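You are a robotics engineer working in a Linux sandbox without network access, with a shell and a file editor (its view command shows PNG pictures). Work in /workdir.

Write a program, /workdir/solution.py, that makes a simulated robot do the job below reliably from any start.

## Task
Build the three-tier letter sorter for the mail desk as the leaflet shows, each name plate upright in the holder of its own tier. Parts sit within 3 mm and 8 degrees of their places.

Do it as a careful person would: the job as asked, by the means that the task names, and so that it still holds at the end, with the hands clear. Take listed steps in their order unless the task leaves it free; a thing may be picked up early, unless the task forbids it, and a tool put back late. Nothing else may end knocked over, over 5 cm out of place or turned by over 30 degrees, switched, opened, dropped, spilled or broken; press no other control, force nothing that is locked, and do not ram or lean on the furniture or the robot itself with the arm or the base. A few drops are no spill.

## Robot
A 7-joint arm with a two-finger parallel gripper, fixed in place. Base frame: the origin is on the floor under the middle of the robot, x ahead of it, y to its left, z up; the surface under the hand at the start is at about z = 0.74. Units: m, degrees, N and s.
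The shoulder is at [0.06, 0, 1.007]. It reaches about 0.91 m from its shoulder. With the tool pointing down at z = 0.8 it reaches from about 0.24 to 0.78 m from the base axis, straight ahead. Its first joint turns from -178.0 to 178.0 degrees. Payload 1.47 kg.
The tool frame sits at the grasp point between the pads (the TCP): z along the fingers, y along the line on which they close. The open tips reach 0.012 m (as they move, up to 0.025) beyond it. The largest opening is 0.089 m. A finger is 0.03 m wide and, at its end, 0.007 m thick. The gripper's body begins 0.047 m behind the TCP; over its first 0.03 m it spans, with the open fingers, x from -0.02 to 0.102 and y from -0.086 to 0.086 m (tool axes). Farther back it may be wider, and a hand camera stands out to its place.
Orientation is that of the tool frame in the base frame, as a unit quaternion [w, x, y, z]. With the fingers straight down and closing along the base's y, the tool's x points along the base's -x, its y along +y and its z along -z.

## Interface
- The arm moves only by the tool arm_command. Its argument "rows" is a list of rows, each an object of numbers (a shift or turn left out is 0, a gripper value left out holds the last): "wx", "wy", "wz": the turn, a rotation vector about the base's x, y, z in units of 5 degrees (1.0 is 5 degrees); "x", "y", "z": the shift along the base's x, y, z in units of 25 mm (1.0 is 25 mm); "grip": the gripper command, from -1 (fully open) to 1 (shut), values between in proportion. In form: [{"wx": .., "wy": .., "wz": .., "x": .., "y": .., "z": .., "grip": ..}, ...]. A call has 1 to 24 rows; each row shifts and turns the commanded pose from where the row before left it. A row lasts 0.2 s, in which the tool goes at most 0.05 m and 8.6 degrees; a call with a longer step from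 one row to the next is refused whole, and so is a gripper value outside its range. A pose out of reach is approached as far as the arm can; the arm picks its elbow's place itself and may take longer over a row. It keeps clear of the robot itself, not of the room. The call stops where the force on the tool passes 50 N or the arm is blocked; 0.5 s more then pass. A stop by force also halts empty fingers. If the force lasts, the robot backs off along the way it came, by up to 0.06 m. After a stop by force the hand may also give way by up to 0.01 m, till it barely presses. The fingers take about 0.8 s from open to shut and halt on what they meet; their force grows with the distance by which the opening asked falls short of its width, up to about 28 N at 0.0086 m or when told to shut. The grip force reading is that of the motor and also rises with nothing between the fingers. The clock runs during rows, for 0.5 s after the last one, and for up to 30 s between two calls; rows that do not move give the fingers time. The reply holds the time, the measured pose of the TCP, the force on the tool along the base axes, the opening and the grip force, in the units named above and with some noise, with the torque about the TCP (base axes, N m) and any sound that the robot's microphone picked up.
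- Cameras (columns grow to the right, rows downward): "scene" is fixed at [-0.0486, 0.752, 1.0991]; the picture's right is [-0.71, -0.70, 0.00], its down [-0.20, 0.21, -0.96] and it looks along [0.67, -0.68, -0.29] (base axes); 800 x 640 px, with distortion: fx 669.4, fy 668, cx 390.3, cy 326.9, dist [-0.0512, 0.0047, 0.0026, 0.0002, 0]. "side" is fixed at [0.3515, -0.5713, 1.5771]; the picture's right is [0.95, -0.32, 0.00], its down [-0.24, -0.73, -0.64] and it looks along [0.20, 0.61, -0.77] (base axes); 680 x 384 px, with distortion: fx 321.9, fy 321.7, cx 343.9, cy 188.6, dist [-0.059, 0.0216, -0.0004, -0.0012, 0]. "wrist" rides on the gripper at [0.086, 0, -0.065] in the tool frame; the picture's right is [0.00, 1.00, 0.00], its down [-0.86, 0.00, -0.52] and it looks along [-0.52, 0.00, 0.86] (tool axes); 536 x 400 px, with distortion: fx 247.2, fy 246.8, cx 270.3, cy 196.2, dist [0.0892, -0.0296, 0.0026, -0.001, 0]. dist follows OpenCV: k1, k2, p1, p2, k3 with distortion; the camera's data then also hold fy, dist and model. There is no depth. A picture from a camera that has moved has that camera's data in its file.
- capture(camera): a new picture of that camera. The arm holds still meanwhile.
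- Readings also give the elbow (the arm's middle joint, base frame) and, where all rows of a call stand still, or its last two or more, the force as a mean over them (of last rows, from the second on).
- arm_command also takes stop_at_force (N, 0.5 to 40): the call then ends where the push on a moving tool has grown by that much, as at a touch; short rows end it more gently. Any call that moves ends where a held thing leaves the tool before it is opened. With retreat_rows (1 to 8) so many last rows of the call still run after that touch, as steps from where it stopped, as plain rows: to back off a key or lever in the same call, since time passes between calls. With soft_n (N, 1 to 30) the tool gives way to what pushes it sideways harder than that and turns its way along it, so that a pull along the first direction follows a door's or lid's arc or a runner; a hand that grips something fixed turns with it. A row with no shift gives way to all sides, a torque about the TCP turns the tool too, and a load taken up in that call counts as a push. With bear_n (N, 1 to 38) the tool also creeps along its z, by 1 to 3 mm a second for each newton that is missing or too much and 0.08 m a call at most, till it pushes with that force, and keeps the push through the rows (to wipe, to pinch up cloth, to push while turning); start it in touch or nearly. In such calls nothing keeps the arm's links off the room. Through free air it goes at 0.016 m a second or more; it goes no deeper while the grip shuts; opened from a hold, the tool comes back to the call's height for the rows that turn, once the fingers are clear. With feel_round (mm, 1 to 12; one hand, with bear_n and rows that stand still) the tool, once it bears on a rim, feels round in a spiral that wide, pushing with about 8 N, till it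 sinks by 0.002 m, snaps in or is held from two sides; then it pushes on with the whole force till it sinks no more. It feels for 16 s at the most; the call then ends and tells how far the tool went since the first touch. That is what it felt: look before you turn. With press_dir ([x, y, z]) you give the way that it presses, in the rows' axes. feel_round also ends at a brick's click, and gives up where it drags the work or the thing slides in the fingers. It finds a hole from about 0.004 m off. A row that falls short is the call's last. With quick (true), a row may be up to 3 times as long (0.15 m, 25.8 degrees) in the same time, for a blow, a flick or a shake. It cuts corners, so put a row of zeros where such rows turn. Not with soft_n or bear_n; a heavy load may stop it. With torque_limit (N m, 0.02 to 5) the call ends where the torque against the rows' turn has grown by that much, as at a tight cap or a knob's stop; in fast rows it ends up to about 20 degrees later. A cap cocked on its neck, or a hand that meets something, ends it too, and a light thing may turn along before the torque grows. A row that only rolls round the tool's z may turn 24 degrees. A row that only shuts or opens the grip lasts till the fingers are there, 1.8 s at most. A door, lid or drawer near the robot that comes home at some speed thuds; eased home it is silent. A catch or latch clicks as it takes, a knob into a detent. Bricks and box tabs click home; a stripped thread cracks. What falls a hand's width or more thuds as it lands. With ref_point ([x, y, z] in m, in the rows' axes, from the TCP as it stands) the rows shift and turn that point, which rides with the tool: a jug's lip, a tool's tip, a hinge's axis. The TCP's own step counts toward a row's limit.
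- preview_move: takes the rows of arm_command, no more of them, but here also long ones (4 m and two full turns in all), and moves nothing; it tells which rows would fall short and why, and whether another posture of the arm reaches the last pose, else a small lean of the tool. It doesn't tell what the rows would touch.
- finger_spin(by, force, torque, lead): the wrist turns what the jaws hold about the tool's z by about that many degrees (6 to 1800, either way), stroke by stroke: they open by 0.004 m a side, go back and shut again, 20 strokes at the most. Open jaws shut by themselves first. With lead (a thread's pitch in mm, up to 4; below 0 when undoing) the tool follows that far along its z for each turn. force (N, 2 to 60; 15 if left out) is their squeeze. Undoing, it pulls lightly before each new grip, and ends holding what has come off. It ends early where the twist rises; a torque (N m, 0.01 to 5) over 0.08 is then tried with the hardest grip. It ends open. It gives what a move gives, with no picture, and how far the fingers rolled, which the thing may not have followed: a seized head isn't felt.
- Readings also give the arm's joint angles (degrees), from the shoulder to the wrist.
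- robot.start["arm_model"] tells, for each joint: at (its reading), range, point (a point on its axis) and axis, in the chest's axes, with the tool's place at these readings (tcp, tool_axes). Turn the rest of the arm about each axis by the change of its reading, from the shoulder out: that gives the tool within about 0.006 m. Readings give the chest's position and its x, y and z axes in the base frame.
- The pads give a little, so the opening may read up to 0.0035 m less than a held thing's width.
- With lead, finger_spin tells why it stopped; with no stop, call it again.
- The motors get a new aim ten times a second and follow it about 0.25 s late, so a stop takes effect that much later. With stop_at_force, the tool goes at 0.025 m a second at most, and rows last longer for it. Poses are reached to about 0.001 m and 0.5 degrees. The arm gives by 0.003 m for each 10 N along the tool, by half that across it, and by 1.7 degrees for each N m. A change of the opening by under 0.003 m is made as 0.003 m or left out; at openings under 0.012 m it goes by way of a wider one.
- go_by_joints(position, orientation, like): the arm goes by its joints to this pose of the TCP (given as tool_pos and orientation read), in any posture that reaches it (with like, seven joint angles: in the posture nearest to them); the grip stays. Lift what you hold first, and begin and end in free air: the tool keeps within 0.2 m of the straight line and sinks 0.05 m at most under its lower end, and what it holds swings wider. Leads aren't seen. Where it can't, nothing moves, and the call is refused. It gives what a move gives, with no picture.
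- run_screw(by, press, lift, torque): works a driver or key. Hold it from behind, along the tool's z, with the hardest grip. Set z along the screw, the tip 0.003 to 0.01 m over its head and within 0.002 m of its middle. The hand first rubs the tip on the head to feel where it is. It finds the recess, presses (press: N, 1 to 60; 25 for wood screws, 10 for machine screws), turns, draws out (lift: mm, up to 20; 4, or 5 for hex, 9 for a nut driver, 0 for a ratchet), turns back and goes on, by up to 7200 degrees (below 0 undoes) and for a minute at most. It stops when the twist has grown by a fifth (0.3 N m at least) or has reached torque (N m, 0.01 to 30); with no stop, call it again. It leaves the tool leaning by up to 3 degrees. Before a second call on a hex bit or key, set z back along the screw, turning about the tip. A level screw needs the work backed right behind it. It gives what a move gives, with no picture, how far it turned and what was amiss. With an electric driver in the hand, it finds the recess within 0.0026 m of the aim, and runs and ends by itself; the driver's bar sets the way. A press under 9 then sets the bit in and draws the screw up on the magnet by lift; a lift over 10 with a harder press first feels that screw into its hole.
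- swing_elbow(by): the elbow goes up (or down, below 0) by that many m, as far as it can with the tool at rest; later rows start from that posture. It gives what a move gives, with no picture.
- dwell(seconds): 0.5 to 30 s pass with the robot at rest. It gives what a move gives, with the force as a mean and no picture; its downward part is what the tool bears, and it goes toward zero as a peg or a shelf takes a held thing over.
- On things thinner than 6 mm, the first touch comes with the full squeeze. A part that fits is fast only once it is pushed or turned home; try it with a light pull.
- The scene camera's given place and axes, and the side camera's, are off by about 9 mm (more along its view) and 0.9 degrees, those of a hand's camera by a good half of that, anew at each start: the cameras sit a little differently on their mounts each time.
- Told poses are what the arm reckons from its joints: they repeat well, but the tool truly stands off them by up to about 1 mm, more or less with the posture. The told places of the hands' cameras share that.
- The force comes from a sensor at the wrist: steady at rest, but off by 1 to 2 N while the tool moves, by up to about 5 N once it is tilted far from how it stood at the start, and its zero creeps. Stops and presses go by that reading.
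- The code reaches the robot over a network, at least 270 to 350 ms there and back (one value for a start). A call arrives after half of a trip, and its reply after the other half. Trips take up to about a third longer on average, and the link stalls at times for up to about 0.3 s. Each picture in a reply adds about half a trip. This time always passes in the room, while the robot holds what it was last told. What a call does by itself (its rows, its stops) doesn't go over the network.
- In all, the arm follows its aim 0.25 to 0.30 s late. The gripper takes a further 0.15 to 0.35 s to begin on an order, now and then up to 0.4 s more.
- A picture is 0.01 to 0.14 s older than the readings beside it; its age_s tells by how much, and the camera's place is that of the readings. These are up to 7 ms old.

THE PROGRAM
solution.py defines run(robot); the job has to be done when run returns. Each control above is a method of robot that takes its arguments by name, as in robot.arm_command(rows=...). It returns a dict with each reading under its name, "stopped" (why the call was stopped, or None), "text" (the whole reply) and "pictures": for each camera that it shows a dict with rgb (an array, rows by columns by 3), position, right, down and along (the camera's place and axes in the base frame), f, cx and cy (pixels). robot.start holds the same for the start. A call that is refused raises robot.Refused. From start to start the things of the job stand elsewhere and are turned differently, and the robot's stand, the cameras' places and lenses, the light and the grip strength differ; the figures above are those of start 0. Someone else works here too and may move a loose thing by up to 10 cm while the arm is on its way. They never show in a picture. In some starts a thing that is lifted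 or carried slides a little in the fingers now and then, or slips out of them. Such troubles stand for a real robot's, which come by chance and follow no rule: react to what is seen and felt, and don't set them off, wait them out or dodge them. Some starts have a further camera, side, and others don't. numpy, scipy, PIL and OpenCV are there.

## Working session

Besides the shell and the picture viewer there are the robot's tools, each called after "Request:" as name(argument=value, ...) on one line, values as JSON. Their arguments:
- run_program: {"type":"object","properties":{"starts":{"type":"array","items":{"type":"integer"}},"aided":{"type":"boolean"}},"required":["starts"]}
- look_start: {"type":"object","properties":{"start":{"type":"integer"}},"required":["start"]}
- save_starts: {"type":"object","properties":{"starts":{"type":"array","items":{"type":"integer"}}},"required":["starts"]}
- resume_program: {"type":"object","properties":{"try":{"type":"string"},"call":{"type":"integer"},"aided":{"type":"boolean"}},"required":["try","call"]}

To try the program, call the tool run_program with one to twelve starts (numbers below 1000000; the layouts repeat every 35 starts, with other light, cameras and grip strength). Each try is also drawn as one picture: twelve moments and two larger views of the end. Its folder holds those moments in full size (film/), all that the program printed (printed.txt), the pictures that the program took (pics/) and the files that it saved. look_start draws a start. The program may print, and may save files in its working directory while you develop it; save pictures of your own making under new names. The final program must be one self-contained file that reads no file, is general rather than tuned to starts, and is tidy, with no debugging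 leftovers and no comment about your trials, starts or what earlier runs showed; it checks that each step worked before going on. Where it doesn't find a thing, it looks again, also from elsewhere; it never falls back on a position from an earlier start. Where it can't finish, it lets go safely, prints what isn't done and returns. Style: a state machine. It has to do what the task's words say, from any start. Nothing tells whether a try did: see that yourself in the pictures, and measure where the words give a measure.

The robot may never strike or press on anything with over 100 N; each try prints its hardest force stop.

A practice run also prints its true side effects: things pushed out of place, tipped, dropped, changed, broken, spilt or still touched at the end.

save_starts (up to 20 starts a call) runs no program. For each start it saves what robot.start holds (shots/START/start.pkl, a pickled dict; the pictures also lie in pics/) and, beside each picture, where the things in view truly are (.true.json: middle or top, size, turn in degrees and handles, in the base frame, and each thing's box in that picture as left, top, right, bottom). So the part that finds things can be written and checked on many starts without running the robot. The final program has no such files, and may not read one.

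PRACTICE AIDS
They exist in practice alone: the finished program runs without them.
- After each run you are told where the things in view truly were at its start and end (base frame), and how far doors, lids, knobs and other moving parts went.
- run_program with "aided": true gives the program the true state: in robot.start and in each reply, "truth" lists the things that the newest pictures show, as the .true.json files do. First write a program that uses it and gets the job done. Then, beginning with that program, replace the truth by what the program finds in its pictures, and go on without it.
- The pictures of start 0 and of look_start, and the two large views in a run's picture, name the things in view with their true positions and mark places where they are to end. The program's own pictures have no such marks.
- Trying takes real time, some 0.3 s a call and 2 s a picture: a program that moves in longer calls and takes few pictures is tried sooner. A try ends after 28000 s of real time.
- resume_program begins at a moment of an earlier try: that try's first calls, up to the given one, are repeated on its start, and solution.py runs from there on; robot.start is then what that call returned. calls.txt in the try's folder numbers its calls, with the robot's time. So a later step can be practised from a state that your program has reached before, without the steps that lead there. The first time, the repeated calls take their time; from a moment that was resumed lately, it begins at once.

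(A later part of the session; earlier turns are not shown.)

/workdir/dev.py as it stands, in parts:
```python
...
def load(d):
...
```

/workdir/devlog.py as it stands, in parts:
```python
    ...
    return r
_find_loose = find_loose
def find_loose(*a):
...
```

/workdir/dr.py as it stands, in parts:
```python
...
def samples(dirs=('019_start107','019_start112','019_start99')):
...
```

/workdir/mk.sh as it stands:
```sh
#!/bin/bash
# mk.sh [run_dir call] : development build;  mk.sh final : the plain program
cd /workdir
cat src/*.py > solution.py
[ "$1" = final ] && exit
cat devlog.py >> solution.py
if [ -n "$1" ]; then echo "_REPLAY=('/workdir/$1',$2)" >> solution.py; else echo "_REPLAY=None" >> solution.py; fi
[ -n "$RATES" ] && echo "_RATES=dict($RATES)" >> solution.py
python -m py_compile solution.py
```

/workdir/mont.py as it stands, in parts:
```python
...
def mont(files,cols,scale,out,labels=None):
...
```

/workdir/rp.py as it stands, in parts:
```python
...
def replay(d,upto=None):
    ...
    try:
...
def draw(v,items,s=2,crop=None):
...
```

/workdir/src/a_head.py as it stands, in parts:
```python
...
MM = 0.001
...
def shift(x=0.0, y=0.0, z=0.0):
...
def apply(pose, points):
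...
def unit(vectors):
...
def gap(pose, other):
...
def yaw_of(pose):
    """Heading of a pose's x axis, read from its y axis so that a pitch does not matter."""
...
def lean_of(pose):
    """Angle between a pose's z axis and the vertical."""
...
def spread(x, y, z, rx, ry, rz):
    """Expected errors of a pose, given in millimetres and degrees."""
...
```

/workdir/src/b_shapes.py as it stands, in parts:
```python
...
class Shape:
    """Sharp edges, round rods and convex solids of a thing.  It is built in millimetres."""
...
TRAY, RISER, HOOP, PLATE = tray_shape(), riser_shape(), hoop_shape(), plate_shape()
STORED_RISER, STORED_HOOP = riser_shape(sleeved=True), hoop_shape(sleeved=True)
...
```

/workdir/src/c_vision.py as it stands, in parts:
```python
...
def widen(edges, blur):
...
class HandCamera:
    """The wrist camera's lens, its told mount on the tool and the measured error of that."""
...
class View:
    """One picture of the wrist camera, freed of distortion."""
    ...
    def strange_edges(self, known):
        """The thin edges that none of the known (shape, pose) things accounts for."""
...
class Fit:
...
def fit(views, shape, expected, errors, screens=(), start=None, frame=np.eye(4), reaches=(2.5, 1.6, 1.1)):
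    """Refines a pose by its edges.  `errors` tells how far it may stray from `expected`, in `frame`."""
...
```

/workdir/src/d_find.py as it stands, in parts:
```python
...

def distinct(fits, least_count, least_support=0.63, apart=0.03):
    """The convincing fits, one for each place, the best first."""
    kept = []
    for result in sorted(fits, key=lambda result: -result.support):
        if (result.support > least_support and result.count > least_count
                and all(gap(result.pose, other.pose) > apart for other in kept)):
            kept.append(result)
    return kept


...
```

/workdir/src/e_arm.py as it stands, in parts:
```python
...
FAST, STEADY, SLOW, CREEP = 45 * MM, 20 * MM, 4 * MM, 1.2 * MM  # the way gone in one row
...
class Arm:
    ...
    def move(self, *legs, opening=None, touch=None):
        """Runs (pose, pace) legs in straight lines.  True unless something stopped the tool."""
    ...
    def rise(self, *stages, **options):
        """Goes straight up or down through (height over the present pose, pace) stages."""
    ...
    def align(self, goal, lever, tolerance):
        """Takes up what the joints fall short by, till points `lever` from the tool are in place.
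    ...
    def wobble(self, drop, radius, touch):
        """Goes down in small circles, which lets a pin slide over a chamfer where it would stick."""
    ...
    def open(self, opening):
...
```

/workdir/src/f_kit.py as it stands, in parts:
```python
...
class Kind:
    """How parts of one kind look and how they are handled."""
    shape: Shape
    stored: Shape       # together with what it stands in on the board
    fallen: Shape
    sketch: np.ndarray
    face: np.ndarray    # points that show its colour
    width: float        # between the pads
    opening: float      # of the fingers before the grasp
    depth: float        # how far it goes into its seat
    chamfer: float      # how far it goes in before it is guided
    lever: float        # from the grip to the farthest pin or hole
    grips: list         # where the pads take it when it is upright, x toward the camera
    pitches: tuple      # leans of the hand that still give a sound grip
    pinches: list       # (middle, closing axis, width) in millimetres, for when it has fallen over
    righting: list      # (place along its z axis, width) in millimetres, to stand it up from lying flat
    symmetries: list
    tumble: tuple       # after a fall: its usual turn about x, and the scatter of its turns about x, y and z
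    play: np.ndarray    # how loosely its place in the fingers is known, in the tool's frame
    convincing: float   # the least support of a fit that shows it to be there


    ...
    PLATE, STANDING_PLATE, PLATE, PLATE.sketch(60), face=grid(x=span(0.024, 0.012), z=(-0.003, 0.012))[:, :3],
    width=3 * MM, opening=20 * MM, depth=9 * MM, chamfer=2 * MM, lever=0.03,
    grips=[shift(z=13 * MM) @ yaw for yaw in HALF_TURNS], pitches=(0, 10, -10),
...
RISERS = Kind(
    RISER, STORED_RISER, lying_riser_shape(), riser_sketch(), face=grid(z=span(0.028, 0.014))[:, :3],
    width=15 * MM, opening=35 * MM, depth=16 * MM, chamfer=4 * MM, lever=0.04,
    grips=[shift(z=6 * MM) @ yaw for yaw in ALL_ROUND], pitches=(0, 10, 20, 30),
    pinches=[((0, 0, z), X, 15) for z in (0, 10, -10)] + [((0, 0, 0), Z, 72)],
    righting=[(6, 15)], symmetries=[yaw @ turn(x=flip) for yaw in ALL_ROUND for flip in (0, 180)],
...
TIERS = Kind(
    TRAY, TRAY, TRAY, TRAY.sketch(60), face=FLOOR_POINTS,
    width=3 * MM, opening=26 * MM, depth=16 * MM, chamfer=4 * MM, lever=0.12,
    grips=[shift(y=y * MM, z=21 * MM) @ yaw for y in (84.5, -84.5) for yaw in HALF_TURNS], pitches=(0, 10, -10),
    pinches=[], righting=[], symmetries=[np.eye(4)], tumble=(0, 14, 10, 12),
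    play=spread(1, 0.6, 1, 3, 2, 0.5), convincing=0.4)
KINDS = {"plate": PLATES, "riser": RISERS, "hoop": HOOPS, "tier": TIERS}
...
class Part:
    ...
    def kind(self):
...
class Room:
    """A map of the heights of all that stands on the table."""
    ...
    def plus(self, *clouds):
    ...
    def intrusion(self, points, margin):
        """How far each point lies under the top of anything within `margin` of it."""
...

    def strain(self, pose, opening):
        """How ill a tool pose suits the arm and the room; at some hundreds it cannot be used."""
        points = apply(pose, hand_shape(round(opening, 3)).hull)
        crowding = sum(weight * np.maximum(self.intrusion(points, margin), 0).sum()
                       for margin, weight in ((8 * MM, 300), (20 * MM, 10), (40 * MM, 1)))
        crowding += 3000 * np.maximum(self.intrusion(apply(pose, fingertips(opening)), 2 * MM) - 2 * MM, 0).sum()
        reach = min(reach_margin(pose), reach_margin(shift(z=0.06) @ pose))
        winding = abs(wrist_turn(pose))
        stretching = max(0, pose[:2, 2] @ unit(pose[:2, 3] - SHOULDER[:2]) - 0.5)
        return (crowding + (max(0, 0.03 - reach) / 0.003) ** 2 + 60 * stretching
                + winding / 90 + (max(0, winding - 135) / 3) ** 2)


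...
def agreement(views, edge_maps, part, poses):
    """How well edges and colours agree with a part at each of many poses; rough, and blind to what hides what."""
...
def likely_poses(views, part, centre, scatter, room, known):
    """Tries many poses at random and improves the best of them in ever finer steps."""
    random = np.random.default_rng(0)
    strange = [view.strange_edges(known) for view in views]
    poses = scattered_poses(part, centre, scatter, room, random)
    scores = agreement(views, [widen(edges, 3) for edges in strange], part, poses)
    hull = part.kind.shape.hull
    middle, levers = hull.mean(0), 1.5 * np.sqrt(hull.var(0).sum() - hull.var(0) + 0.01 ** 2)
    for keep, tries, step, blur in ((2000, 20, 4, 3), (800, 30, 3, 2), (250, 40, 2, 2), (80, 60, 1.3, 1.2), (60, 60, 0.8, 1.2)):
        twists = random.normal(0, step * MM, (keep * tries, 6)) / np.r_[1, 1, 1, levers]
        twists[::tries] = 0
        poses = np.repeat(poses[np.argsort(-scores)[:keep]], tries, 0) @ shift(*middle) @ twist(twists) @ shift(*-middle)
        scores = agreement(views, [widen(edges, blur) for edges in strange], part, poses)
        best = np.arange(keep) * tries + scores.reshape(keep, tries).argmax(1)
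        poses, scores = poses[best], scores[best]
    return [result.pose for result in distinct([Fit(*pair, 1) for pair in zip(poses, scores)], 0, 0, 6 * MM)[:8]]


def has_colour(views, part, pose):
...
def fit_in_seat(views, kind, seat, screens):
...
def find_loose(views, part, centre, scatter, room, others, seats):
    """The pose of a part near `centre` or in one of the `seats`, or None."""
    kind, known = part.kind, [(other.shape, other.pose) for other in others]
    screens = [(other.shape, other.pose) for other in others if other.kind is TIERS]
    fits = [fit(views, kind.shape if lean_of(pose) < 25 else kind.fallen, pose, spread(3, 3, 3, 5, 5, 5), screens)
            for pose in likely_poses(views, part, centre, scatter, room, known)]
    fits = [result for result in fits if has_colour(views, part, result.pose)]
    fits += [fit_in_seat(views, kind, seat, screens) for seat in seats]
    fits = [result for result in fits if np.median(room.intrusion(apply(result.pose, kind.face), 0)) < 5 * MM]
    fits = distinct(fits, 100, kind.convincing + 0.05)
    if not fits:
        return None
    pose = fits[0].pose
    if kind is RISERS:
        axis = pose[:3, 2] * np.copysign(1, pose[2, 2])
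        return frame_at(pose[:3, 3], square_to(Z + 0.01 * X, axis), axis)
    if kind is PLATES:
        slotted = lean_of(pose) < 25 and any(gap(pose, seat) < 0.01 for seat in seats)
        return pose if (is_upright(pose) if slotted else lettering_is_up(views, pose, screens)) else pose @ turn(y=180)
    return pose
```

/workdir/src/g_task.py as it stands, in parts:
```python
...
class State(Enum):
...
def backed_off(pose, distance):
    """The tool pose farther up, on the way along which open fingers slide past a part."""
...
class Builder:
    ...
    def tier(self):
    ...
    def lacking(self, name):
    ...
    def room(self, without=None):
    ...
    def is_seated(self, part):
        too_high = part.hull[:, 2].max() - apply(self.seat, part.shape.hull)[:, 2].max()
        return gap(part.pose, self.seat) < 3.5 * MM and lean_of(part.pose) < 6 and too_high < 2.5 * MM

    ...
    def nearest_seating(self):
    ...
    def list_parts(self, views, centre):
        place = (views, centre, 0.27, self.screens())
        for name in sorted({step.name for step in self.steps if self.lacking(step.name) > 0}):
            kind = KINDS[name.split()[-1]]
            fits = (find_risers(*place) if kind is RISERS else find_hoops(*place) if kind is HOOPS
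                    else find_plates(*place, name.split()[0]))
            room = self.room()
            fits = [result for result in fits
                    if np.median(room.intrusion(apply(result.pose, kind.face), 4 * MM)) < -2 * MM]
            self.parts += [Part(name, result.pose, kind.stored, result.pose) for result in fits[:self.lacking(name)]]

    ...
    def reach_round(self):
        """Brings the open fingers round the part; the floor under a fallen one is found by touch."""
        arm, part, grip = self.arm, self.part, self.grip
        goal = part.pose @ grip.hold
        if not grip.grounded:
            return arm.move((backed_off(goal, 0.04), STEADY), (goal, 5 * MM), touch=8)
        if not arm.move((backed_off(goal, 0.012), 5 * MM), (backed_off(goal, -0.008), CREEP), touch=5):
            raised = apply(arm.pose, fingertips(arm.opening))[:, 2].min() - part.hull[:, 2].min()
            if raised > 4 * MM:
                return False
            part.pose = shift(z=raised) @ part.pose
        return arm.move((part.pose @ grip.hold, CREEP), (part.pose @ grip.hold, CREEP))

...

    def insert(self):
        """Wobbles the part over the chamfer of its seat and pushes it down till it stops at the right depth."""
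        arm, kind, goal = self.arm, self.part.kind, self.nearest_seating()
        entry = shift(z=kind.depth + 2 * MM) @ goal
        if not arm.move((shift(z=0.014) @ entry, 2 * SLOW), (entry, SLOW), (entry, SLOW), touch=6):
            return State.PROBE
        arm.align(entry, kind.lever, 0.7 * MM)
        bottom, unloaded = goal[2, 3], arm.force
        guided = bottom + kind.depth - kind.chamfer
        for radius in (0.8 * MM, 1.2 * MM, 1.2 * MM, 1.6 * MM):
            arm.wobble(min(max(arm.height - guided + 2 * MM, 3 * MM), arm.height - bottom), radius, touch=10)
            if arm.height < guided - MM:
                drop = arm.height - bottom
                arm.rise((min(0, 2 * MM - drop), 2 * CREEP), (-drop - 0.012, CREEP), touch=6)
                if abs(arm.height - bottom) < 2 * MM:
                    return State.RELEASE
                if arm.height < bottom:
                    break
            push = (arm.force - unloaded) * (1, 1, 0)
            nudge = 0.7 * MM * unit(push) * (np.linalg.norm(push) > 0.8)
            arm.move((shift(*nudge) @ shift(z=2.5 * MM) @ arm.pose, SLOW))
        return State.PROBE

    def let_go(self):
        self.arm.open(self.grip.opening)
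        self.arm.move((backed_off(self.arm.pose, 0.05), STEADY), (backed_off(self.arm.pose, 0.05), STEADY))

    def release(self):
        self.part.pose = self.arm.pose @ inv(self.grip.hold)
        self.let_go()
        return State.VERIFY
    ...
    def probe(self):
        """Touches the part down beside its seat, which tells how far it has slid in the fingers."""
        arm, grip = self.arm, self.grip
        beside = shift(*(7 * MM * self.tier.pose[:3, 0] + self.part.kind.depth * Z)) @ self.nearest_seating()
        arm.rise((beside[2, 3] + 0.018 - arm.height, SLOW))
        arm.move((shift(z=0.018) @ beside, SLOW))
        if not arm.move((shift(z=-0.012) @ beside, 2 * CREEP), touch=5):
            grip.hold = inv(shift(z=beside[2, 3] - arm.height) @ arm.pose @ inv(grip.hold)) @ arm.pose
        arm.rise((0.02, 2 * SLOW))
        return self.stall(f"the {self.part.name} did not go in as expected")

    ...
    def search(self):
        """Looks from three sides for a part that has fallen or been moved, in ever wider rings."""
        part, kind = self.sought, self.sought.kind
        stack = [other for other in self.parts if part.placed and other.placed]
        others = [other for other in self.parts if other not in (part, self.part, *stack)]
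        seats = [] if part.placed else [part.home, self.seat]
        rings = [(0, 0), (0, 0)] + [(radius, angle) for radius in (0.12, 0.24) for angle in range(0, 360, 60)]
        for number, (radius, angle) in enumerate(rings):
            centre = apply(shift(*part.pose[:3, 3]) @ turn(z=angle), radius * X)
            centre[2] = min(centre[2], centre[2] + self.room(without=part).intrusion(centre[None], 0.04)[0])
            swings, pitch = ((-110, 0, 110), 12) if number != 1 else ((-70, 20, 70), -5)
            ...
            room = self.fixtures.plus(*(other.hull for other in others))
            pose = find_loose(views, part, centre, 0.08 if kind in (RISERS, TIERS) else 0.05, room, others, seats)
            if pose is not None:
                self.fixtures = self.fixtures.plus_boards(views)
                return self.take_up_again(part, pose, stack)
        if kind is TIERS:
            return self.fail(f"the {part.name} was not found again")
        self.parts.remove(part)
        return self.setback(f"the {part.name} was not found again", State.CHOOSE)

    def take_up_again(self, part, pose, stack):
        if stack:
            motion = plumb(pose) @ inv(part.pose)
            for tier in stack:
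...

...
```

```bash
cd /workdir && python tr.py 020_start48 125 133 yellow 70 | grep -B1 " T "; python tr.py 020_start103 108 128 blue 100; python tr.py 020_start111 186 212 white 100 | cut -c1-100
```

```text
 #125  1 t 315.0 [302.7 577.8 789.6] F [0.2, 0.7, 0.5] w 2.9 j3 4.9 
      T yellow name plate (0.303, 0.578, 0.763) -90.0 0
 #126  4 t 316.7 [302.3 577.8 814.7] F [0.1, 0.8, -0.2] w 2.9 j3 5.2 
      T yellow name plate (0.303, 0.578, 0.788) -90.0 0
--
 #127  18 t 321.2 [441.7 183.3 896.4] F [0.2, 0.7, 0.1] w 2.9 j3 -8.4 
      T yellow name plate (0.442, 0.183, 0.87) -86.0 0
--
 #129  9 t 325.0 [471.9 185. 876.5] F [-0.1, 0.6, 0.4] w 2.9 j3 -8.9 
      T yellow name plate (0.472, 0.185, 0.846) -87.0 1
 #130  20 t 329.9 [472. 184.9 870.9] F [0.2, 0.7, 0.1] w 2.9 j3 -8.8 
      T yellow name plate (0.472, 0.185, 0.84) -87.0 1
 #131  14 t 331.9 [472.6 185.3 870.2] F [-1.2, 0.5, 1.9] w 2.9 j3 -8.7
      T yellow name plate (0.473, 0.185, 0.839) -87.0 1
 #132  1 t 332.9 [470.9 184.9 872.2] F [1.0, 0.9, 0.1] w 2.9 j3 -8.7 
      T yellow name plate (0.471, 0.185, 0.841) -87.0 1
 #133  12 t 336.2 [471.6 184.5 870.1] F [0.5, 0.2, 2.4] w 2.9 j3 -8.7 
      T yellow name plate (0.472, 0.184, 0.839) -87.0 1
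 #108  24 t 274.9 [498.8 201.8 866.4] F [0.5, -0.3, -2.5] w 3.2 j3 4.6 
      T blue letter tier (0.508, 0.117, 0.847) 93.0 1
 #109  5 t 276.7 [497.6 201.7 865.7] F [0.3, -0.2, -2.6] w 3.2 j3 4.6 
      T blue letter tier (0.506, 0.118, 0.847) 93.0 1
 #110  16 t 278.9 [498.4 201.9 858.1] F [0.5, -0.6, -1.7] w 2.9 j3 4.6 row 7: the force on the tool 
      T blue letter tier (0.507, 0.118, 0.84) 93.0 0
 #111  1 t 280.0 [498. 201.9 860.1] F [0.3, -0.6, -2.3] w 2.9 j3 4.6 
      T blue letter tier (0.507, 0.118, 0.842) 93.0 1
 #112  12 t 283.3 [498. 201.8 858.1] F [0.1, -0.3, -0.8] w 2.9 j3 4.6 
      T blue letter tier (0.507, 0.117, 0.84) 93.0 0
 #113  13 t 285.1 [498.1 202. 858.1] F [0.3, -0.5, -1.4] w 2.9 j3 4.6 row 5: the force on the tool c
 #114  1 t 286.1 [498. 202. 860.4] F [0.1, -0.3, -2.3] w 2.9 j3 4.7 
 #115  12 t 289.3 [497.7 202. 858. ] F [0.5, -0.8, -0.7] w 2.9 j3 4.7 
 #116  13 t 291.2 [497.7 202.1 858.1] F [0.8, -0.3, -1.5] w 2.9 j3 4.7 row 5: the force on the tool 
 #117  1 t 292.2 [497.6 201.9 860.6] F [0.4, -0.5, -2.4] w 2.9 j3 4.7 
 #118  12 t 295.4 [498.3 201.8 857.8] F [0.1, -0.9, -0.3] w 2.9 j3 4.7 
 #119  13 t 297.2 [498.6 202.2 858.1] F [0.3, -0.4, -1.7] w 2.9 j3 4.7 row 5: the force on the tool 
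 #120  1 t 298.2 [498.2 202.1 860.5] F [0.5, -0.4, -2.7] w 2.9 j3 4.8 
PROBE
 #121  8 t 300.6 [498.2 201.8 889.1] F [0.2, -0.5, -2.7] w 2.9 j3 4.8 
      T blue letter tier (0.507, 0.118, 0.87) 93.0 1
 #122  2 t 301.9 [492.2 202.2 889.6] F [0.2, -0.2, -2.5] w 3.2 j3 5.0 
      T blue letter tier (0.501, 0.118, 0.871) 93.0 1
 #123  13 t 304.8 [491.5 202.3 873.9] F [0.2, -0.4, -1.6] w 2.9 j3 5.0 row 10: the force on the tool
      T blue letter tier (0.5, 0.118, 0.856) 93.0 0
 #124  3 t 306.2 [491.3 202.3 894.3] F [0.4, -0.1, -2.5] w 2.9 j3 5.1 
      T blue letter tier (0.5, 0.118, 0.875) 93.0 1
!! the blue tier did not go in as expected
AIM
 #125  9 t 308.9 [501.2 122.3 895.1] F [0.1, -0.2, -2.4] w 3.2 j3 0.7 
      T blue letter tier (0.51, 0.038, 0.876) 93.0 1
 #126 capture
 measure_hold n=63 s=0.67 d [ 0.1 0.1 0.2 0.7 -0.4 -0.1] at [504.6 38.3 856.4] -177.1
 refit n=285 s=0.69 d [-0.2 0. -0. 0.2 -0. 0.1] at [502.1 117.7 740.3] -177.1
INSERT
 #127  16 t 314.6 [499.6 202.5 875.9] F [0.1, -0.1, -2.5] w 3.2 j3 5.2 
      T blue letter tier (0.508, 0.118, 0.858) 93.0 0
 #128  2 t 315.9 [498.2 202.3 876.2] F [0.1, -0.2, -2.4] w 3.2 j3 5.2 
      T blue letter tier (0.507, 0.118, 0.858) 93.0 1
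 #186  1 t 460.1 [ 483.8 -209.2 783.1] F [-0.4, -0.1, 0.5] w 2.9 j3 -21.3 
      T white letter tier (0.477, -0.125, 0.768) -89.0 0
 #187  4 t 461.8 [ 483.2 -209. 808.1] F [-0.3, 0.4, -2.6] w 2.9 j3 -22.6 
      T white letter tier (0.476, -0.125, 0.791) -89.0 1
AIM
 #188  24 t 467.5 [478.6 39. 970.2] F [-0.5, 0.5, -2.7] w 2.9 j3 -5.3 
      T white letter tier (0.473, 0.123, 0.95) -90.0 0
 #189  8 t 470.0 [477. 116.4 973.3] F [-0.6, 0.3, -2.7] w 2.9 j3 0.5 
      T white letter tier (0.472, 0.201, 0.953) -90.0 0
 #190 capture
 measure_hold n=94 s=0.81 d [ 0.1 -0.3 4.7 -0.6 0.4 0.1] at [477.3 201.2 933.8] -0.1
 refit n=284 s=0.75 d [ 0.6 -0. 0.7 0.1 0.2 0.1] at [477.4 121.2 820.6] -0.0
INSERT
 #191  16 t 475.8 [478.2 35.6 957.6] F [-0.6, 0.5, -2.4] w 3.2 j3 -5.4 
      T white letter tier (0.473, 0.12, 0.934) -90.0 1
 #192  2 t 477.1 [477.4 36.2 958.1] F [-0.5, 0.5, -2.6] w 3.2 j3 -5.3 
      T white letter tier (0.472, 0.121, 0.934) -90.0 1
 #193  24 t 482.7 [478.7 35.9 950. ] F [-0.3, 0.7, -2.7] w 3.2 j3 -5.3 
      T white letter tier (0.473, 0.12, 0.927) -90.0 1
 #194  3 t 484.2 [477.7 36.2 949.7] F [-0.4, 0.6, -2.7] w 3.2 j3 -5.3 
      T white letter tier (0.472, 0.12, 0.926) -90.0 1
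 #195  16 t 486.5 [478.3 36.2 943.7] F [-0.5, 0.8, -1.4] w 2.9 j3 -5.3 row 8: the force on the tool 
      T white letter tier (0.473, 0.121, 0.92) -90.0 0
 #196  1 t 487.5 [478. 36.2 945.9] F [-0.4, 0.4, -2.6] w 2.9 j3 -5.3 
      T white letter tier (0.473, 0.12, 0.922) -90.0 0
 #197  12 t 490.8 [478. 36.2 943.6] F [-0.4, 0.1, -1.0] w 2.9 j3 -5.2 
 #198  13 t 492.4 [478.2 36.1 943.8] F [-1.0, 0.5, -1.1] w 2.9 j3 -5.2 row 4: the force on the tool 
      T white letter tier (0.473, 0.12, 0.92) -90.0 0
 #199  1 t 493.5 [477.5 36.7 945.7] F [-0.3, 0.6, -3.0] w 2.9 j3 -5.2 
      T white letter tier (0.472, 0.121, 0.922) -90.0 0
 #200  12 t 496.7 [477.8 36.1 943.6] F [-0.3, 0.4, -1.4] w 2.9 j3 -5.2 
      T white letter tier (0.472, 0.12, 0.92) -90.0 0
 #201  13 t 498.3 [478. 36. 943.7] F [-0.8, 0.6, -1.4] w 2.9 j3 -5.2 row 4: the force on the tool ch
 #202  1 t 499.3 [478.1 36. 945.8] F [-0.5, 0.7, -2.9] w 3.2 j3 -5.2 
 #203  12 t 502.6 [478. 36.1 943.6] F [-0.8, 0.5, -1.5] w 2.9 j3 -5.2 
 #204  13 t 504.1 [477.9 36.1 943.6] F [-0.7, 0.3, -1.5] w 2.9 j3 -5.1 row 4: the force on the tool 
 #205  1 t 505.2 [478. 35.9 945.6] F [-0.5, 0.4, -2.7] w 2.9 j3 -5.1 
PROBE
 #206  8 t 507.6 [477.9 36.3 973.7] F [-0.5, 0.4, -2.9] w 3.2 j3 -5.0 
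      T white letter tier (0.473, 0.121, 0.95) -90.0 0
 #207  2 t 508.9 [484.8 36.3 974.1] F [-0.5, 0.7, -2.7] w 3.2 j3 -5.0 
      T white letter tier (0.479, 0.121, 0.951) -90.0 1
 #208  13 t 511.6 [485.4 36.7 959.7] F [-0.4, 0.5, -1.7] w 2.9 j3 -4.9 row 10: the force on the tool
      T white letter tier (0.48, 0.121, 0.936) -90.0 0
 #209  3 t 513.0 [484.1 36.4 979.6] F [-0.7, 0.6, -2.8] w 2.9 j3 -4.8 
      T white letter tier (0.479, 0.121, 0.956) -90.0 1
!! the white tier did not go in as expected
AIM
 #210  9 t 515.8 [478.5 116.2 981.2] F [-0.5, 0.6, -3.0] w 3.2 j3 1.1 
      T white letter tier (0.473, 0.2, 0.958) -90.0 1
 #211 capture
      T white letter tier (0.473, 0.2, 0.957) -90.0 1
 measure_hold n=108 s=0.83 d [-0. -0. -0.5 -0.4 -0.2 -0. ] at [478. 200.8 938. ] -0.0
 refit n=284 s=0.76 d [-0.2 0.3 0.2 0.2 0.1 0. ] at [477.2 121.5 820.7] -0.0
INSERT
 #212  16 t 521.7 [477.3 35.6 962.1] F [-0.5, 0.6, -2.7] w 3.2 j3 -4.8 
      T white letter tier (0.472, 0.12, 0.939) -90.0 0
```

```bash
cd /workdir && cat > dump.py <<'EOF'
"""dump.py RUN...: replays with the run's own code and stores the inputs of every find_loose call"""
import sys,pickle,os
from rp import *
import rp
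G=replay.__globals__
def plain(p): return (p.name,p.pose,p.home,p.placed,'stored' if p.shape is p.kind.stored else 'shape' if p.shape is p.kind.shape else dict(p.shape.__dict__))
for d in sys.argv[1:]:
    out=[];inner=G['_find_loose']
    def rec(views,part,centre,scatter,room,others,seats):
        r=inner(views,part,centre,scatter,room,others,seats)
        log=G['_ROBOT'][0].log;ns=[i for i,l in enumerate(log) if l[0]=='capture'][-len(views):]
        out.append((ns,views[0].camera.error,plain(part),centre,scatter,room.heights.astype(np.float16),[plain(o) for o in others],seats,r));return r
    G['_find_loose']=rec;replay(d);G['_find_loose']=inner
    pickle.dump(out,open(d+'/searches.pkl','wb'));print(d,len(out))
EOF
sed -i 's/room.heights.astype(np.float16)/room.heights/' dump.py
(python dump.py runs/020_start110 & python dump.py runs/020_start48; wait); nproc; cp -r src src_020
```

```text
runs/020_start48 7
runs/020_start110 14
2
```

```bash
cd /workdir && cat > fp.py <<'EOF'
"""scores of true and false finds"""
from dr import *
G=find_loose.__globals__
def part_of(t):
    n,pose,home,placed,s=t;k=KINDS[n.split()[-1]]
    if isinstance(s,dict): sh=Shape(4);sh.__dict__.update(s)
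    else: sh=getattr(k,s)
    return Part(n,pose,sh,home,placed)
def searches(d):
    L=pickle.load(open(d+'/log.pkl','rb'));cam=HandCamera(L[0][2])
    for ns,err,part,centre,scatter,h,others,seats,r in pickle.load(open(d+'/searches.pkl','rb')):
        cam.error=err;V=[View(cam,L[n][2]['pictures']['wrist'],L[n-1][2]) for n in ns]
        yield ns,V,part_of(part),centre,scatter,Room(h),[part_of(o) for o in others],seats,r,[t for n in ns for t in L[n][2].get('truth',[])]
def cands(V,part,centre,scatter,room,others):
    kind=part.kind;known=[(o.shape,o.pose) for o in others];screens=[(o.shape,o.pose) for o in others if o.kind is TIERS];out=[]
    E=[widen(v.strange_edges(known),1.2) for v in V]
    for pose in likely_poses(V,part,centre,scatter,room,known):
        r=fit(V,kind.shape if lean_of(pose)<25 else kind.fallen,pose,spread(3,3,3,5,5,5),screens)
        if r.count>100 and has_colour(V,part,r.pose):
            hull=np.vstack([o.hull for o in others if len(o.hull)])
            near=np.linalg.norm(apply(r.pose,kind.face)[:,None]-hull,axis=2).min(1)
            per=[fit([v],kind.shape if lean_of(pose)<25 else kind.fallen,r.pose,spread(.01,.01,.01,.01,.01,.01),screens,reaches=(1.1,)).support for v in V]
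            out.append((r.support,r.count,agreement(V,E,part,pose[None])[0],near.min()*1e3,min(per),r.pose))
    return sorted(out,key=lambda o:-o[0])
def fmt(o): return f"s{o[0]:.2f} n{o[1]} a{o[2]:.2f} near{o[3]:.0f} worst{o[4]:.2f}"
if __name__=='__main__':
  if sys.argv[1]=='true':
    for tag,name,P,V,parts,t in samples():
        if name!='riser': continue
        C=cands(V,Part(name,P,RISER,P),P[:3,3],.08,Room().plus(*(p.hull for p in parts)),parts)
        print(tag,*[('T ' if np.linalg.norm(o[5][:3,3]-t['centre'])<.006 else 'F ')+fmt(o) for o in C[:1]])
  else:
    for d in sys.argv[1:]:
      for ns,V,part,centre,scatter,room,others,seats,r,T in searches(d):
        C=cands(V,Part('riser',shift(*centre[:2],.786),RISER,None),centre,.08,room,others)
        if C and C[0][0]>.4: print(ns[0],fmt(C[0]),(C[0][5][:3,3]*1e3).round(),min((round(np.linalg.norm(C[0][5][:3,3]-t['centre'])*1e3),t['name']) for t in T))
EOF
(python fp.py true > /tmp/a.txt & python fp.py runs/020_start48 runs/020_start110 > /tmp/b.txt; wait); cat /tmp/a.txt /tmp/b.txt
```

```text
107.1 T s0.65 n206 a0.46 near9 worst0.61
107.3 F s0.67 n201 a0.44 near9 worst0.63
107.5 F s0.71 n203 a0.46 near9 worst0.66
107.7 T s0.56 n206 a0.40 near8 worst0.53
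112.1 T s0.64 n202 a0.40 near9 worst0.62
112.2 T s0.69 n203 a0.47 near8 worst0.68
112.4 F s0.71 n206 a0.49 near30 worst0.67
112.6 T s0.61 n172 a0.40 near5 worst0.56
112.8 F s0.65 n178 a0.39 near7 worst0.61
99.1 T s0.66 n206 a0.49 near8 worst0.63
99.2 T s0.60 n202 a0.39 near5 worst0.53
99.4 T s0.61 n196 a0.37 near8 worst0.51
99.6 F s0.73 n189 a0.41 near7 worst0.60
99.8 T s0.71 n204 a0.50 near8 worst0.66
224 s0.53 n189 a0.28 near54 worst0.49 [248. 353. 776.] (58, 'carrying hoop')
243 s0.43 n201 a0.23 near4 worst0.34 [118.  32. 760.] (172, 'tier riser')
251 s0.63 n118 a0.24 near0 worst0.59 [457. 205. 833.] (5, 'tier riser')
258 s0.47 n203 a0.31 near140 worst0.41 [616. 213. 749.] (150, 'red name plate')
265 s0.58 n293 a0.31 near155 worst0.56 [632. 241. 788.] (169, 'yellow name plate')
272 s0.48 n166 a0.26 near130 worst0.43 [608. 236. 759.] (149, 'red name plate')
286 s0.53 n199 a0.29 near2 worst0.52 [ 65.  57. 750.] (226, 'tier riser')
245 s0.47 n139 a0.27 near318 worst0.32 [ 761. -395.  760.] (353, 'tier riser')
252 s0.52 n197 a0.30 near35 worst0.45 [ 655. -100.  745.] (88, 'tier riser')
259 s0.51 n107 a0.25 near57 worst0.44 [ 650. -137.  781.] (81, 'tier riser')
287 s0.53 n118 a0.28 near71 worst0.51 [693. -91. 836.] (112, 'tier riser')
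296 s0.52 n194 a0.34 near38 worst0.49 [ 657. -101.  746.] (89, 'tier riser')
328 s0.42 n203 a0.22 near483 worst0.40 [ 586. -583.  738.] (497, 'tier riser')
```

```bash
cd /workdir && cat > /tmp/x.py <<'EOF'
import sys;sys.path.insert(0,'/workdir')
from fp import *
for tag,name,P,V,parts,t in samples():
    k=name.split()[-1]
    if k=='riser': continue
    C=cands(V,Part(name,P,KINDS[k].shape,P),P[:3,3],.08 if k=='tier' else .05,Room().plus(*(p.hull for p in parts)),parts)
    print(tag,k,*[fmt(o) for o in C[:1]],end=' | ')
EOF
cat > /tmp/y.py <<'EOF'
import sys;sys.path.insert(0,'/workdir')
from rp import *
G=replay.__globals__;fh=find_hoops;keep=[]
def f(views,centre,reach,screens):
    d=G['distinct'];G['distinct']=lambda fits,*a,**k:(keep.append((views,fits,screens)),d(fits,*a,**k))[1]
    r=fh(views,centre,reach,screens);G['distinct']=d;return r
G['find_hoops']=f
replay('runs/020_start110',24)
ims=[]
for views,fits,screens in keep:
    fits=sorted(fits,key=lambda r:-r.support)[:4]
    for r in fits: print(round(r.support,2),r.count,(r.pose[:3,3]*1e3).round(),round(yaw_of(r.pose)),file=sys.stderr)
    print(file=sys.stderr)
    ims+=[draw(v,[(STORED_HOOP,r.pose,screens) for r in fits[:2]],1) for v in views]
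mont(ims[:4],2,1,'v/a.png')
EOF
rm -f v/a.png; (python /tmp/x.py & python /tmp/y.py; wait)
```

```text
replay ends StopIteration()
107.0 plate s0.73 n241 a1.20 near7 worst0.71 | 107.2 plate s0.82 n264 a1.54 near2 worst0.79 | 107.4 hoop s0.61 n444 a0.42 near7 worst0.57 | 107.6 plate s0.84 n161 a1.31 near1 worst0.77 | 107.8 hoop s0.59 n452 a0.36 near7 worst0.58 | 107.9 tier s0.75 n1274 a0.53 near70 worst0.73 | 112.0 plate s0.60 n265 a0.96 near13 worst0.48 | 112.3 plate s0.86 n252 a1.39 near17 worst0.83 | 112.5 hoop s0.67 n453 a0.46 near6 worst0.66 | 112.7 plate s0.85 n254 a1.20 near3 worst0.83 | 112.9 tier s0.79 n1161 a0.44 near5 worst0.72 | 99.0 plate s0.77 n259 a1.22 near15 worst0.73 | 99.3 plate s0.78 n262 a1.35 near10 worst0.76 | 99.5 hoop s0.64 n456 a0.41 near8 worst0.63 | 99.7 plate s0.85 n241 a0.99 near3 worst0.80 | 99.9 hoop s0.60 n451 a0.44 near4 worst0.57 | 99.10 tier s0.78 n1220 a0.49 near17 worst0.76 | 0.69 267 [ 311. -224.  750.] 90
0.67 268 [ 311. -224.  750.] -90
0.62 167 [ 485. -322.  750.] 0
0.55 181 [ 485. -324.  750.] 179
```

View /workdir/v/a.png

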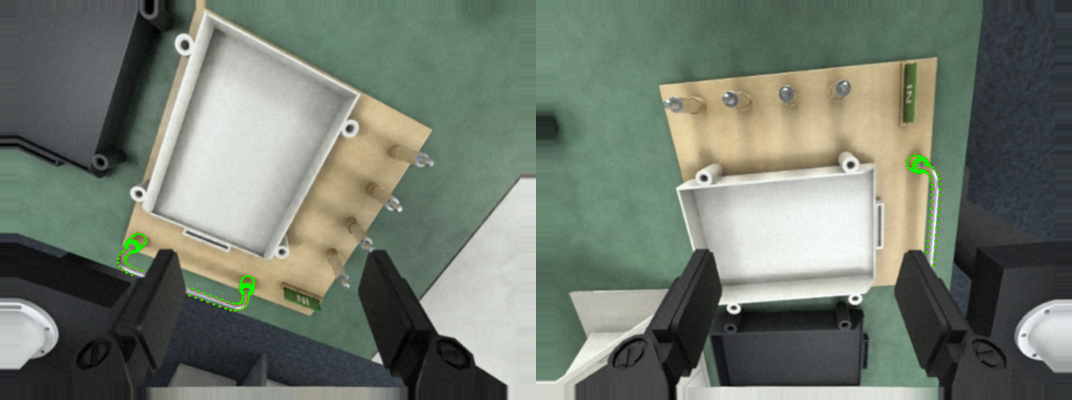

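```bash
cd /workdir && python - <<'EOF'
p='src/f_kit.py';s=open(p).read()
s=s.replace('''    def strain(self, pose, opening):''','''    def engulfs(self, points, margin=0):
        """Whether a thing made of these points would stick in something else."""
        return (self.intrusion(points, margin) > 5 * MM).mean() > 0.2

    def strain(self, pose, opening):''')
s=s.replace('''    return [result.pose for result in distinct([Fit(*pair, 1) for pair in zip(poses, scores)], 0, 0, 6 * MM)[:8]]
''','''    return distinct([Fit(*pair, 1) for pair in zip(poses, scores)], 0, 0.25, 6 * MM)[:8]
''')
old=s[s.index("    fits = [fit(views, kind.shape if lean_of(pose) < 25"):s.index("    fits = distinct(fits, 100")]
s=s.replace(old,'''    fits = [fit_in_seat(views, kind, seat, screens) for seat in seats]
    for rough in likely_poses(views, part, centre, scatter, room, known):
        shape = kind.shape if lean_of(rough.pose) < 25 else kind.fallen
        result = fit(views, shape, rough.pose, spread(3, 3, 3, 5, 5, 5), screens)
        if (rough.support + result.support > 0.91 and has_colour(views, part, result.pose)
                and not room.engulfs(apply(result.pose, kind.shape.hull))):
            fits.append(result)
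''')
s=s.replace('''    lever: float        # from the grip to the farthest pin or hole
''','''    lever: float        # from the grip to the farthest pin or hole
    push: float         # the hardest that it is pushed; a plate's holder overhangs the risers and can tip its tier
    pace: float         # where it may meet its seat
''')
s=s.replace("chamfer=2 * MM, lever=0.03,","chamfer=2 * MM, lever=0.03, push=4, pace=0.6 * MM,")
for l in ("0.04","0.09","0.12"): s=s.replace(f"chamfer=4 * MM, lever={l},",f"chamfer=4 * MM, lever={l}, push=10, pace=1.5 * MM,")
open(p,'w').write(s)

p='src/g_task.py';s=open(p).read()
old=s[s.index("            room = self.room()\n            fits = [result"):s.index("            self.parts += [Part(name, result.pose, kind.stored")]
s=s.replace(old,'''            room = self.room()
            fits = [result for result in fits if not room.engulfs(apply(result.pose, kind.stored.hull), 2 * MM)]
''')
old=s[s.index("    def insert(self):"):s.index("    def let_go(self):")]
s=s.replace(old,'''    def insert(self):
        """Wobbles the part over the chamfer of its seat and pushes it down till it stops.

        A part that has slid in the fingers stops too high; it is home if it stops there twice.
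        """
        arm, kind, goal = self.arm, self.part.kind, self.nearest_seating()
        entry = shift(z=kind.depth + 2 * MM) @ goal
        arm.move((shift(z=0.013) @ entry, 2 * SLOW))
        if not arm.move((entry, kind.pace), (entry, kind.pace), touch=0.7 * kind.push):
            return State.PROBE
        arm.align(entry, kind.lever, 0.7 * MM)
        bottom, unloaded, stop = goal[2, 3], arm.force, 0.0
        guided = bottom + kind.depth - kind.chamfer
        for radius in (0.8 * MM, 1.2 * MM, 1.2 * MM, 1.6 * MM):
            arm.wobble(min(max(arm.height - guided + 2 * MM, 3 * MM), arm.height - bottom), radius, touch=kind.push)
            if arm.height < guided - MM:
                spare_force = 0.7 * kind.push - max(0, (arm.force - unloaded)[2])
                if spare_force > 1:
                    arm.rise((bottom - 0.01 - arm.height, kind.pace), touch=spare_force)
                if arm.height < bottom - 3 * MM:
                    break
                if arm.height < bottom + 2 * MM or abs(arm.height - stop) < 0.5 * MM:
                    return State.RELEASE
                stop = arm.height
            load = arm.force - unloaded
            nudge = 0.7 * MM * unit(load * (1, 1, 0)) * (np.linalg.norm(load[:2]) > 0.8)
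            arm.move((shift(*nudge, ) @ shift(z=(2.5 + 0.3 * max(0, load[2])) * MM) @ arm.pose, SLOW))
        return State.PROBE

'''.replace("*nudge, )","*nudge)"))
s=s.replace("if not arm.move((shift(z=-0.012) @ beside, 2 * CREEP), touch=5):","if not arm.move((shift(z=-0.01) @ beside, kind.pace), touch=0.7 * kind.push):")
s=s.replace('''        arm, grip = self.arm, self.grip
        beside = shift(*(7 * MM * self.tier.pose[:3, 0] + self.part.kind.depth * Z))''','''        arm, grip, kind = self.arm, self.grip, self.part.kind
        beside = shift(*(7 * MM * self.tier.pose[:3, 0] + kind.depth * Z))''')
s=s.replace("return gap(part.pose, self.seat) < 3.5 * MM and lean_of(part.pose) < 6 and too_high < 2.5 * MM",
"aside = np.linalg.norm((part.pose - self.seat)[:2, 3])\n        return aside < 3 * MM and lean_of(part.pose) < 6 and -6 * MM < too_high < 2.5 * MM")
s=s.replace("(backed_off(goal, -0.008), CREEP), touch=5)","(backed_off(goal, -0.008), CREEP / 2), touch=4)")
s=s.replace('''                return self.take_up_again(part, pose, stack)
''','''                return self.take_up_again(part, pose, stack)
            if part.shape is not kind.shape and self.stands_elsewhere(part, views, centre):
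                return State.CHOOSE
''')
s=s.replace('''    def take_up_again(''','''    def stands_elsewhere(self, part, views, centre):
        """Whether a part of the kit that was never handled is found anew on its board."""
        self.parts.remove(part)
        self.list_parts(views, centre)
        if self.lacking(part.name):
            self.parts.append(part)
        return part not in self.parts

    def take_up_again(''')
s=s.replace("if part.shape is not kind.shape and self.stands_elsewhere","if part.shape is kind.stored and kind is not TIERS and self.stands_elsewhere")
s=s.replace("0.08 if kind in (RISERS, TIERS) else 0.05, room","0.07, room")
open(p,'w').write(s)
EOF
RATES="riser=0.25,plate=0.35,hoop=0.5,tier=0.3" ./mk.sh
```

```text
(no output)
```

Request:
run_program(starts=[112,99,70], aided=true)

```text
start 112: the program ran to its end; ended at 808 s after 300 calls; force stops 0; side effects: none; picture: runs/021_start112/film.png
truly, at the start (base frame, m): black letter tier middle [0.483, 0.075, 0.76], turned -88.0 degrees; blue letter tier middle [0.527, 0.314, 0.768], turned -90.0 degrees; tier riser middle [0.455, 0.488, 0.786], turned -90.0 degrees; tier riser middle [0.51, 0.488, 0.786], turned -90.0 degrees; tier riser middle [0.565, 0.488, 0.786], turned -90.0 degrees; tier riser middle [0.62, 0.488, 0.786], turned -90.0 degrees; carrying hoop middle [0.358, 0.31, 0.781], turned 0.0 degrees; red name plate middle [0.358, 0.478, 0.763], turned -90.0 degrees; yellow name plate middle [0.403, 0.478, 0.763], turned -90.0 degrees; white letter tier middle [0.529, -0.17, 0.768], turned -93.0 degrees; tier riser middle [0.448, -0.341, 0.786], turned -93.0 degrees; tier riser middle [0.503, -0.343, 0.786], turned -93.0 degrees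; tier riser middle [0.558, -0.346, 0.786], turned -93.0 degrees; tier riser middle [0.613, -0.349, 0.786], turned -93.0 degrees; carrying hoop middle [0.36, -0.158, 0.781], turned -3.0 degrees; green name plate middle [0.369, -0.327, 0.763], turned -93.0 degrees
truly, at the end (base frame, m): black letter tier middle [0.483, 0.074, 0.76], turned -88.0 degrees; blue letter tier middle [0.483, 0.074, 0.84], turned -88.0 degrees; tier riser middle [0.57, 0.172, 0.8], turned -89.0 degrees; tier riser middle [0.577, -0.017, 0.8], turned -118.0 degrees; tier riser middle [0.4, 0.166, 0.8], turned -89.0 degrees; tier riser middle [0.407, -0.023, 0.8], turned -118.0 degrees; carrying hoop middle [0.357, 0.31, 0.781], turned 0.0 degrees; red name plate middle [0.363, 0.07, 0.759], turned -88.0 degrees; yellow name plate middle [0.363, 0.07, 0.839], turned -88.0 degrees; white letter tier middle [0.529, -0.17, 0.768], turned -93.0 degrees; tier riser middle [0.571, 0.171, 0.88], turned -31.0 degrees; tier riser middle [0.503, -0.343, 0.786], turned -93.0 degrees; tier riser middle [0.577, -0.017, 0.88], turned -91.0 degrees; tier riser middle [0.401, 0.165, 0.88], turned -30.0 degrees; carrying hoop middle [0.36, -0.158, 0.781], turned -3.0 degrees; green name plate middle [0.369, -0.327, 0.763], turned -93.0 degrees
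Setback: the red plate has slipped out of the fingers.
Setback: the riser is not where it was.
Setback: the riser is not where it was.
Setback: the blue tier has slipped out of the fingers.
Setback: the hand did not get over the riser.
Setback: the hand did not get over the riser.
Setback: the hand did not get over the riser.
Setback: the hand did not get over the riser.
Setback: the hand did not get over the riser.
Setback: the hand did not get over the riser.
Setback: the hand did not get over the riser.
Setback: the hand did not get over the riser.
Setback: the hand did not get over the riser.
Setback: the hand did not get over the riser.
Setback: the hand did not get over the riser.
Setback: the hand did not get over the riser.
Setback: the hand did not get over the riser.
Setback: the hand did not get over the riser.
Stopped: the hand did not get over the riser. Not done: riser onto the blue tier; white tier onto the blue tier; green plate onto the white tier; hoop onto the white tier; hoop onto the white tier.

start 99: the program ran to its end; ended at 1391 s after 494 calls; force stops 0; side effects: none; picture: runs/021_start99/film.png
truly, at the start (base frame, m): black letter tier middle [0.564, 0.005, 0.76], turned -90.0 degrees; blue letter tier middle [0.577, 0.264, 0.768], turned -90.0 degrees; tier riser middle [0.505, 0.438, 0.786], turned -90.0 degrees; tier riser middle [0.56, 0.438, 0.786], turned -90.0 degrees; tier riser middle [0.615, 0.438, 0.786], turned -90.0 degrees; tier riser middle [0.67, 0.438, 0.786], turned -90.0 degrees; carrying hoop middle [0.408, 0.26, 0.781], turned 0.0 degrees; red name plate middle [0.408, 0.428, 0.763], turned -90.0 degrees; yellow name plate middle [0.453, 0.428, 0.763], turned -90.0 degrees; white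 letter tier middle [0.577, -0.224, 0.768], turned -90.0 degrees; tier riser middle [0.505, -0.398, 0.786], turned -90.0 degrees; tier riser middle [0.56, -0.398, 0.786], turned -90.0 degrees; tier riser middle [0.615, -0.398, 0.786], turned -90.0 degrees; tier riser middle [0.67, -0.398, 0.786], turned -90.0 degrees; carrying hoop middle [0.408, -0.22, 0.781], turned 0.0 degrees; green name plate middle [0.425, -0.388, 0.763], turned -90.0 degrees
truly, at the end (base frame, m): black letter tier middle [0.564, 0.005, 0.76], turned -90.0 degrees; blue letter tier middle [0.565, 0.004, 0.84], turned -90.0 degrees; tier riser middle [0.654, 0.098, 0.8], turned -92.0 degrees; tier riser middle [0.654, -0.09, 0.8], turned -150.0 degrees; tier riser middle [0.503, 0.069, 0.771], turned -105.0 degrees; tier riser middle [0.484, -0.09, 0.8], turned -19.0 degrees; carrying hoop middle [0.408, 0.26, 0.781], turned 0.0 degrees; red name plate middle [0.443, 0.005, 0.759], turned -90.0 degrees; yellow name plate middle [0.445, 0.003, 0.839], turned 90.0 degrees; white letter tier middle [0.577, -0.224, 0.768], turned -90.0 degrees; tier riser middle [0.654, 0.098, 0.88], turned -59.0 degrees; tier riser middle [0.654, -0.09, 0.88], turned -60.0 degrees; tier riser middle [0.584, 0.029, 0.831], turned -30.0 degrees; tier riser middle [0.67, -0.398, 0.786], turned -90.0 degrees; carrying hoop middle [0.408, -0.22, 0.781], turned 0.0 degrees; green name plate middle [0.425, -0.388, 0.763], turned -90.0 degrees
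Setback: the riser has slipped out of the fingers.
Setback: the riser has slipped out of the fingers.
Setback: the yellow plate has slipped out of the fingers.
Setback: the fingers did not get hold of the yellow plate.
Setback: the yellow plate has to be taken afresh.
Setback: the yellow plate did not go in as expected.
Setback: the riser has slipped out of the fingers.
Setback: the riser has to be taken afresh.
Setback: the riser did not go in as expected.
Setback: the riser did not go in as expected.
Setback: the riser did not go in as expected.
Setback: the riser did not go in as expected.
Setback: the riser has to be taken afresh.
Setback: the riser did not go in as expected.
Setback: the riser did not go in as expected.
Setback: the riser did not go in as expected.
Setback: the riser did not go in as expected.
Setback: the riser has to be taken afresh.
Setback: the fingers did not get hold of the riser.
Setback: the fingers did not get hold of the riser.
Stopped: the riser did not go in as expected. Not done: riser onto the blue tier; riser onto the blue tier; white tier onto the blue tier; green plate onto the white tier; hoop onto the white tier; hoop onto the white tier.

start 70: the program ran to its end; ended at 1810 s after 564 calls; force stops 1, the hardest at 59 N; side effects: none; picture: runs/021_start70/film.png
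truly, at the start (base frame, m): black letter tier middle [0.586, 0.065, 0.76], turned -92.0 degrees; blue letter tier middle [0.573, 0.315, 0.768], turned 91.0 degrees; tier riser middle [0.505, 0.488, 0.786], turned -90.0 degrees; tier riser middle [0.56, 0.488, 0.786], turned -90.0 degrees; tier riser middle [0.615, 0.488, 0.786], turned -90.0 degrees; tier riser middle [0.67, 0.488, 0.786], turned -90.0 degrees; carrying hoop middle [0.408, 0.31, 0.781], turned 0.0 degrees; red name plate middle [0.408, 0.478, 0.763], turned -90.0 degrees; yellow name plate middle [0.453, 0.478, 0.763], turned -90.0 degrees; white letter tier middle [0.577, -0.174, 0.768], turned -90.0 degrees; tier riser middle [0.505, -0.348, 0.786], turned -90.0 degrees; tier riser middle [0.56, -0.348, 0.786], turned -90.0 degrees; tier riser middle [0.615, -0.348, 0.786], turned -90.0 degrees; tier riser middle [0.67, -0.348, 0.786], turned -90.0 degrees; carrying hoop middle [0.408, -0.17, 0.781], turned 0.0 degrees; green name plate middle [0.425, -0.338, 0.763], turned -90.0 degrees
truly, at the end (base frame, m): black letter tier middle [0.586, 0.064, 0.76], turned -92.0 degrees; blue letter tier middle [0.587, 0.064, 0.84], turned -92.0 degrees; tier riser middle [0.68, 0.155, 0.8], turned -59.0 degrees; tier riser middle [0.674, -0.033, 0.8], turned -125.0 degrees; tier riser middle [0.51, 0.16, 0.8], turned -92.0 degrees; tier riser middle [0.504, -0.027, 0.8], turned -123.0 degrees; carrying hoop middle [0.405, 0.305, 0.781], turned 1.0 degrees; red name plate middle [0.466, 0.068, 0.759], turned -91.0 degrees; yellow name plate middle [0.466, 0.067, 0.839], turned -92.0 degrees; white letter tier middle [0.577, -0.174, 0.768], turned -90.0 degrees; tier riser middle [0.68, 0.156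, 0.88], turned -36.0 degrees; tier riser middle [0.56, -0.348, 0.786], turned -90.0 degrees; tier riser middle [0.674, -0.033, 0.88], turned -92.0 degrees; tier riser middle [0.51, 0.16, 0.88], turned -29.0 degrees; carrying hoop middle [0.408, -0.17, 0.781], turned 0.0 degrees; green name plate middle [0.425, -0.338, 0.763], turned -90.0 degrees
Setback: the fingers did not get hold of the riser.
Setback: the riser is not where it was.
Setback: the riser is not where it was.
Setback: the riser is not where it was.
Setback: the riser is not where it was.
Setback: the riser is not where it was.
Setback: the fingers did not get hold of the riser.
Setback: the fingers did not get hold of the riser.
Setback: the fingers did not get hold of the riser.
Setback: the riser is not where it was.
Setback: the riser is not where it was.
Setback: the riser stands a little aside.
Setback: the riser stands a little aside.
Setback: the yellow plate stands a little aside.
Setback: the riser is not where it was.
Setback: the riser is not where it was.
Setback: the riser is not where it was.
Setback: the hand did not get over the riser.
Setback: the hand did not get over the riser.
Setback: the hand did not get over the riser.
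Setback: the hand did not get over the riser.
Setback: the hand did not get over the riser.
Setback: the hand did not get over the riser.
Setback: the hand did not get over the riser.
Setback: the fingers did not get hold of the riser.
Setback: the riser is not where it was.
Setback: the riser is not where it was.
Setback: the riser is not where it was.
Setback: the riser is not where it was.
Stopped: the hand did not get over the riser. Not done: riser onto the blue tier; white tier onto the blue tier; green plate onto the white tier; hoop onto the white tier; hoop onto the white tier.
```

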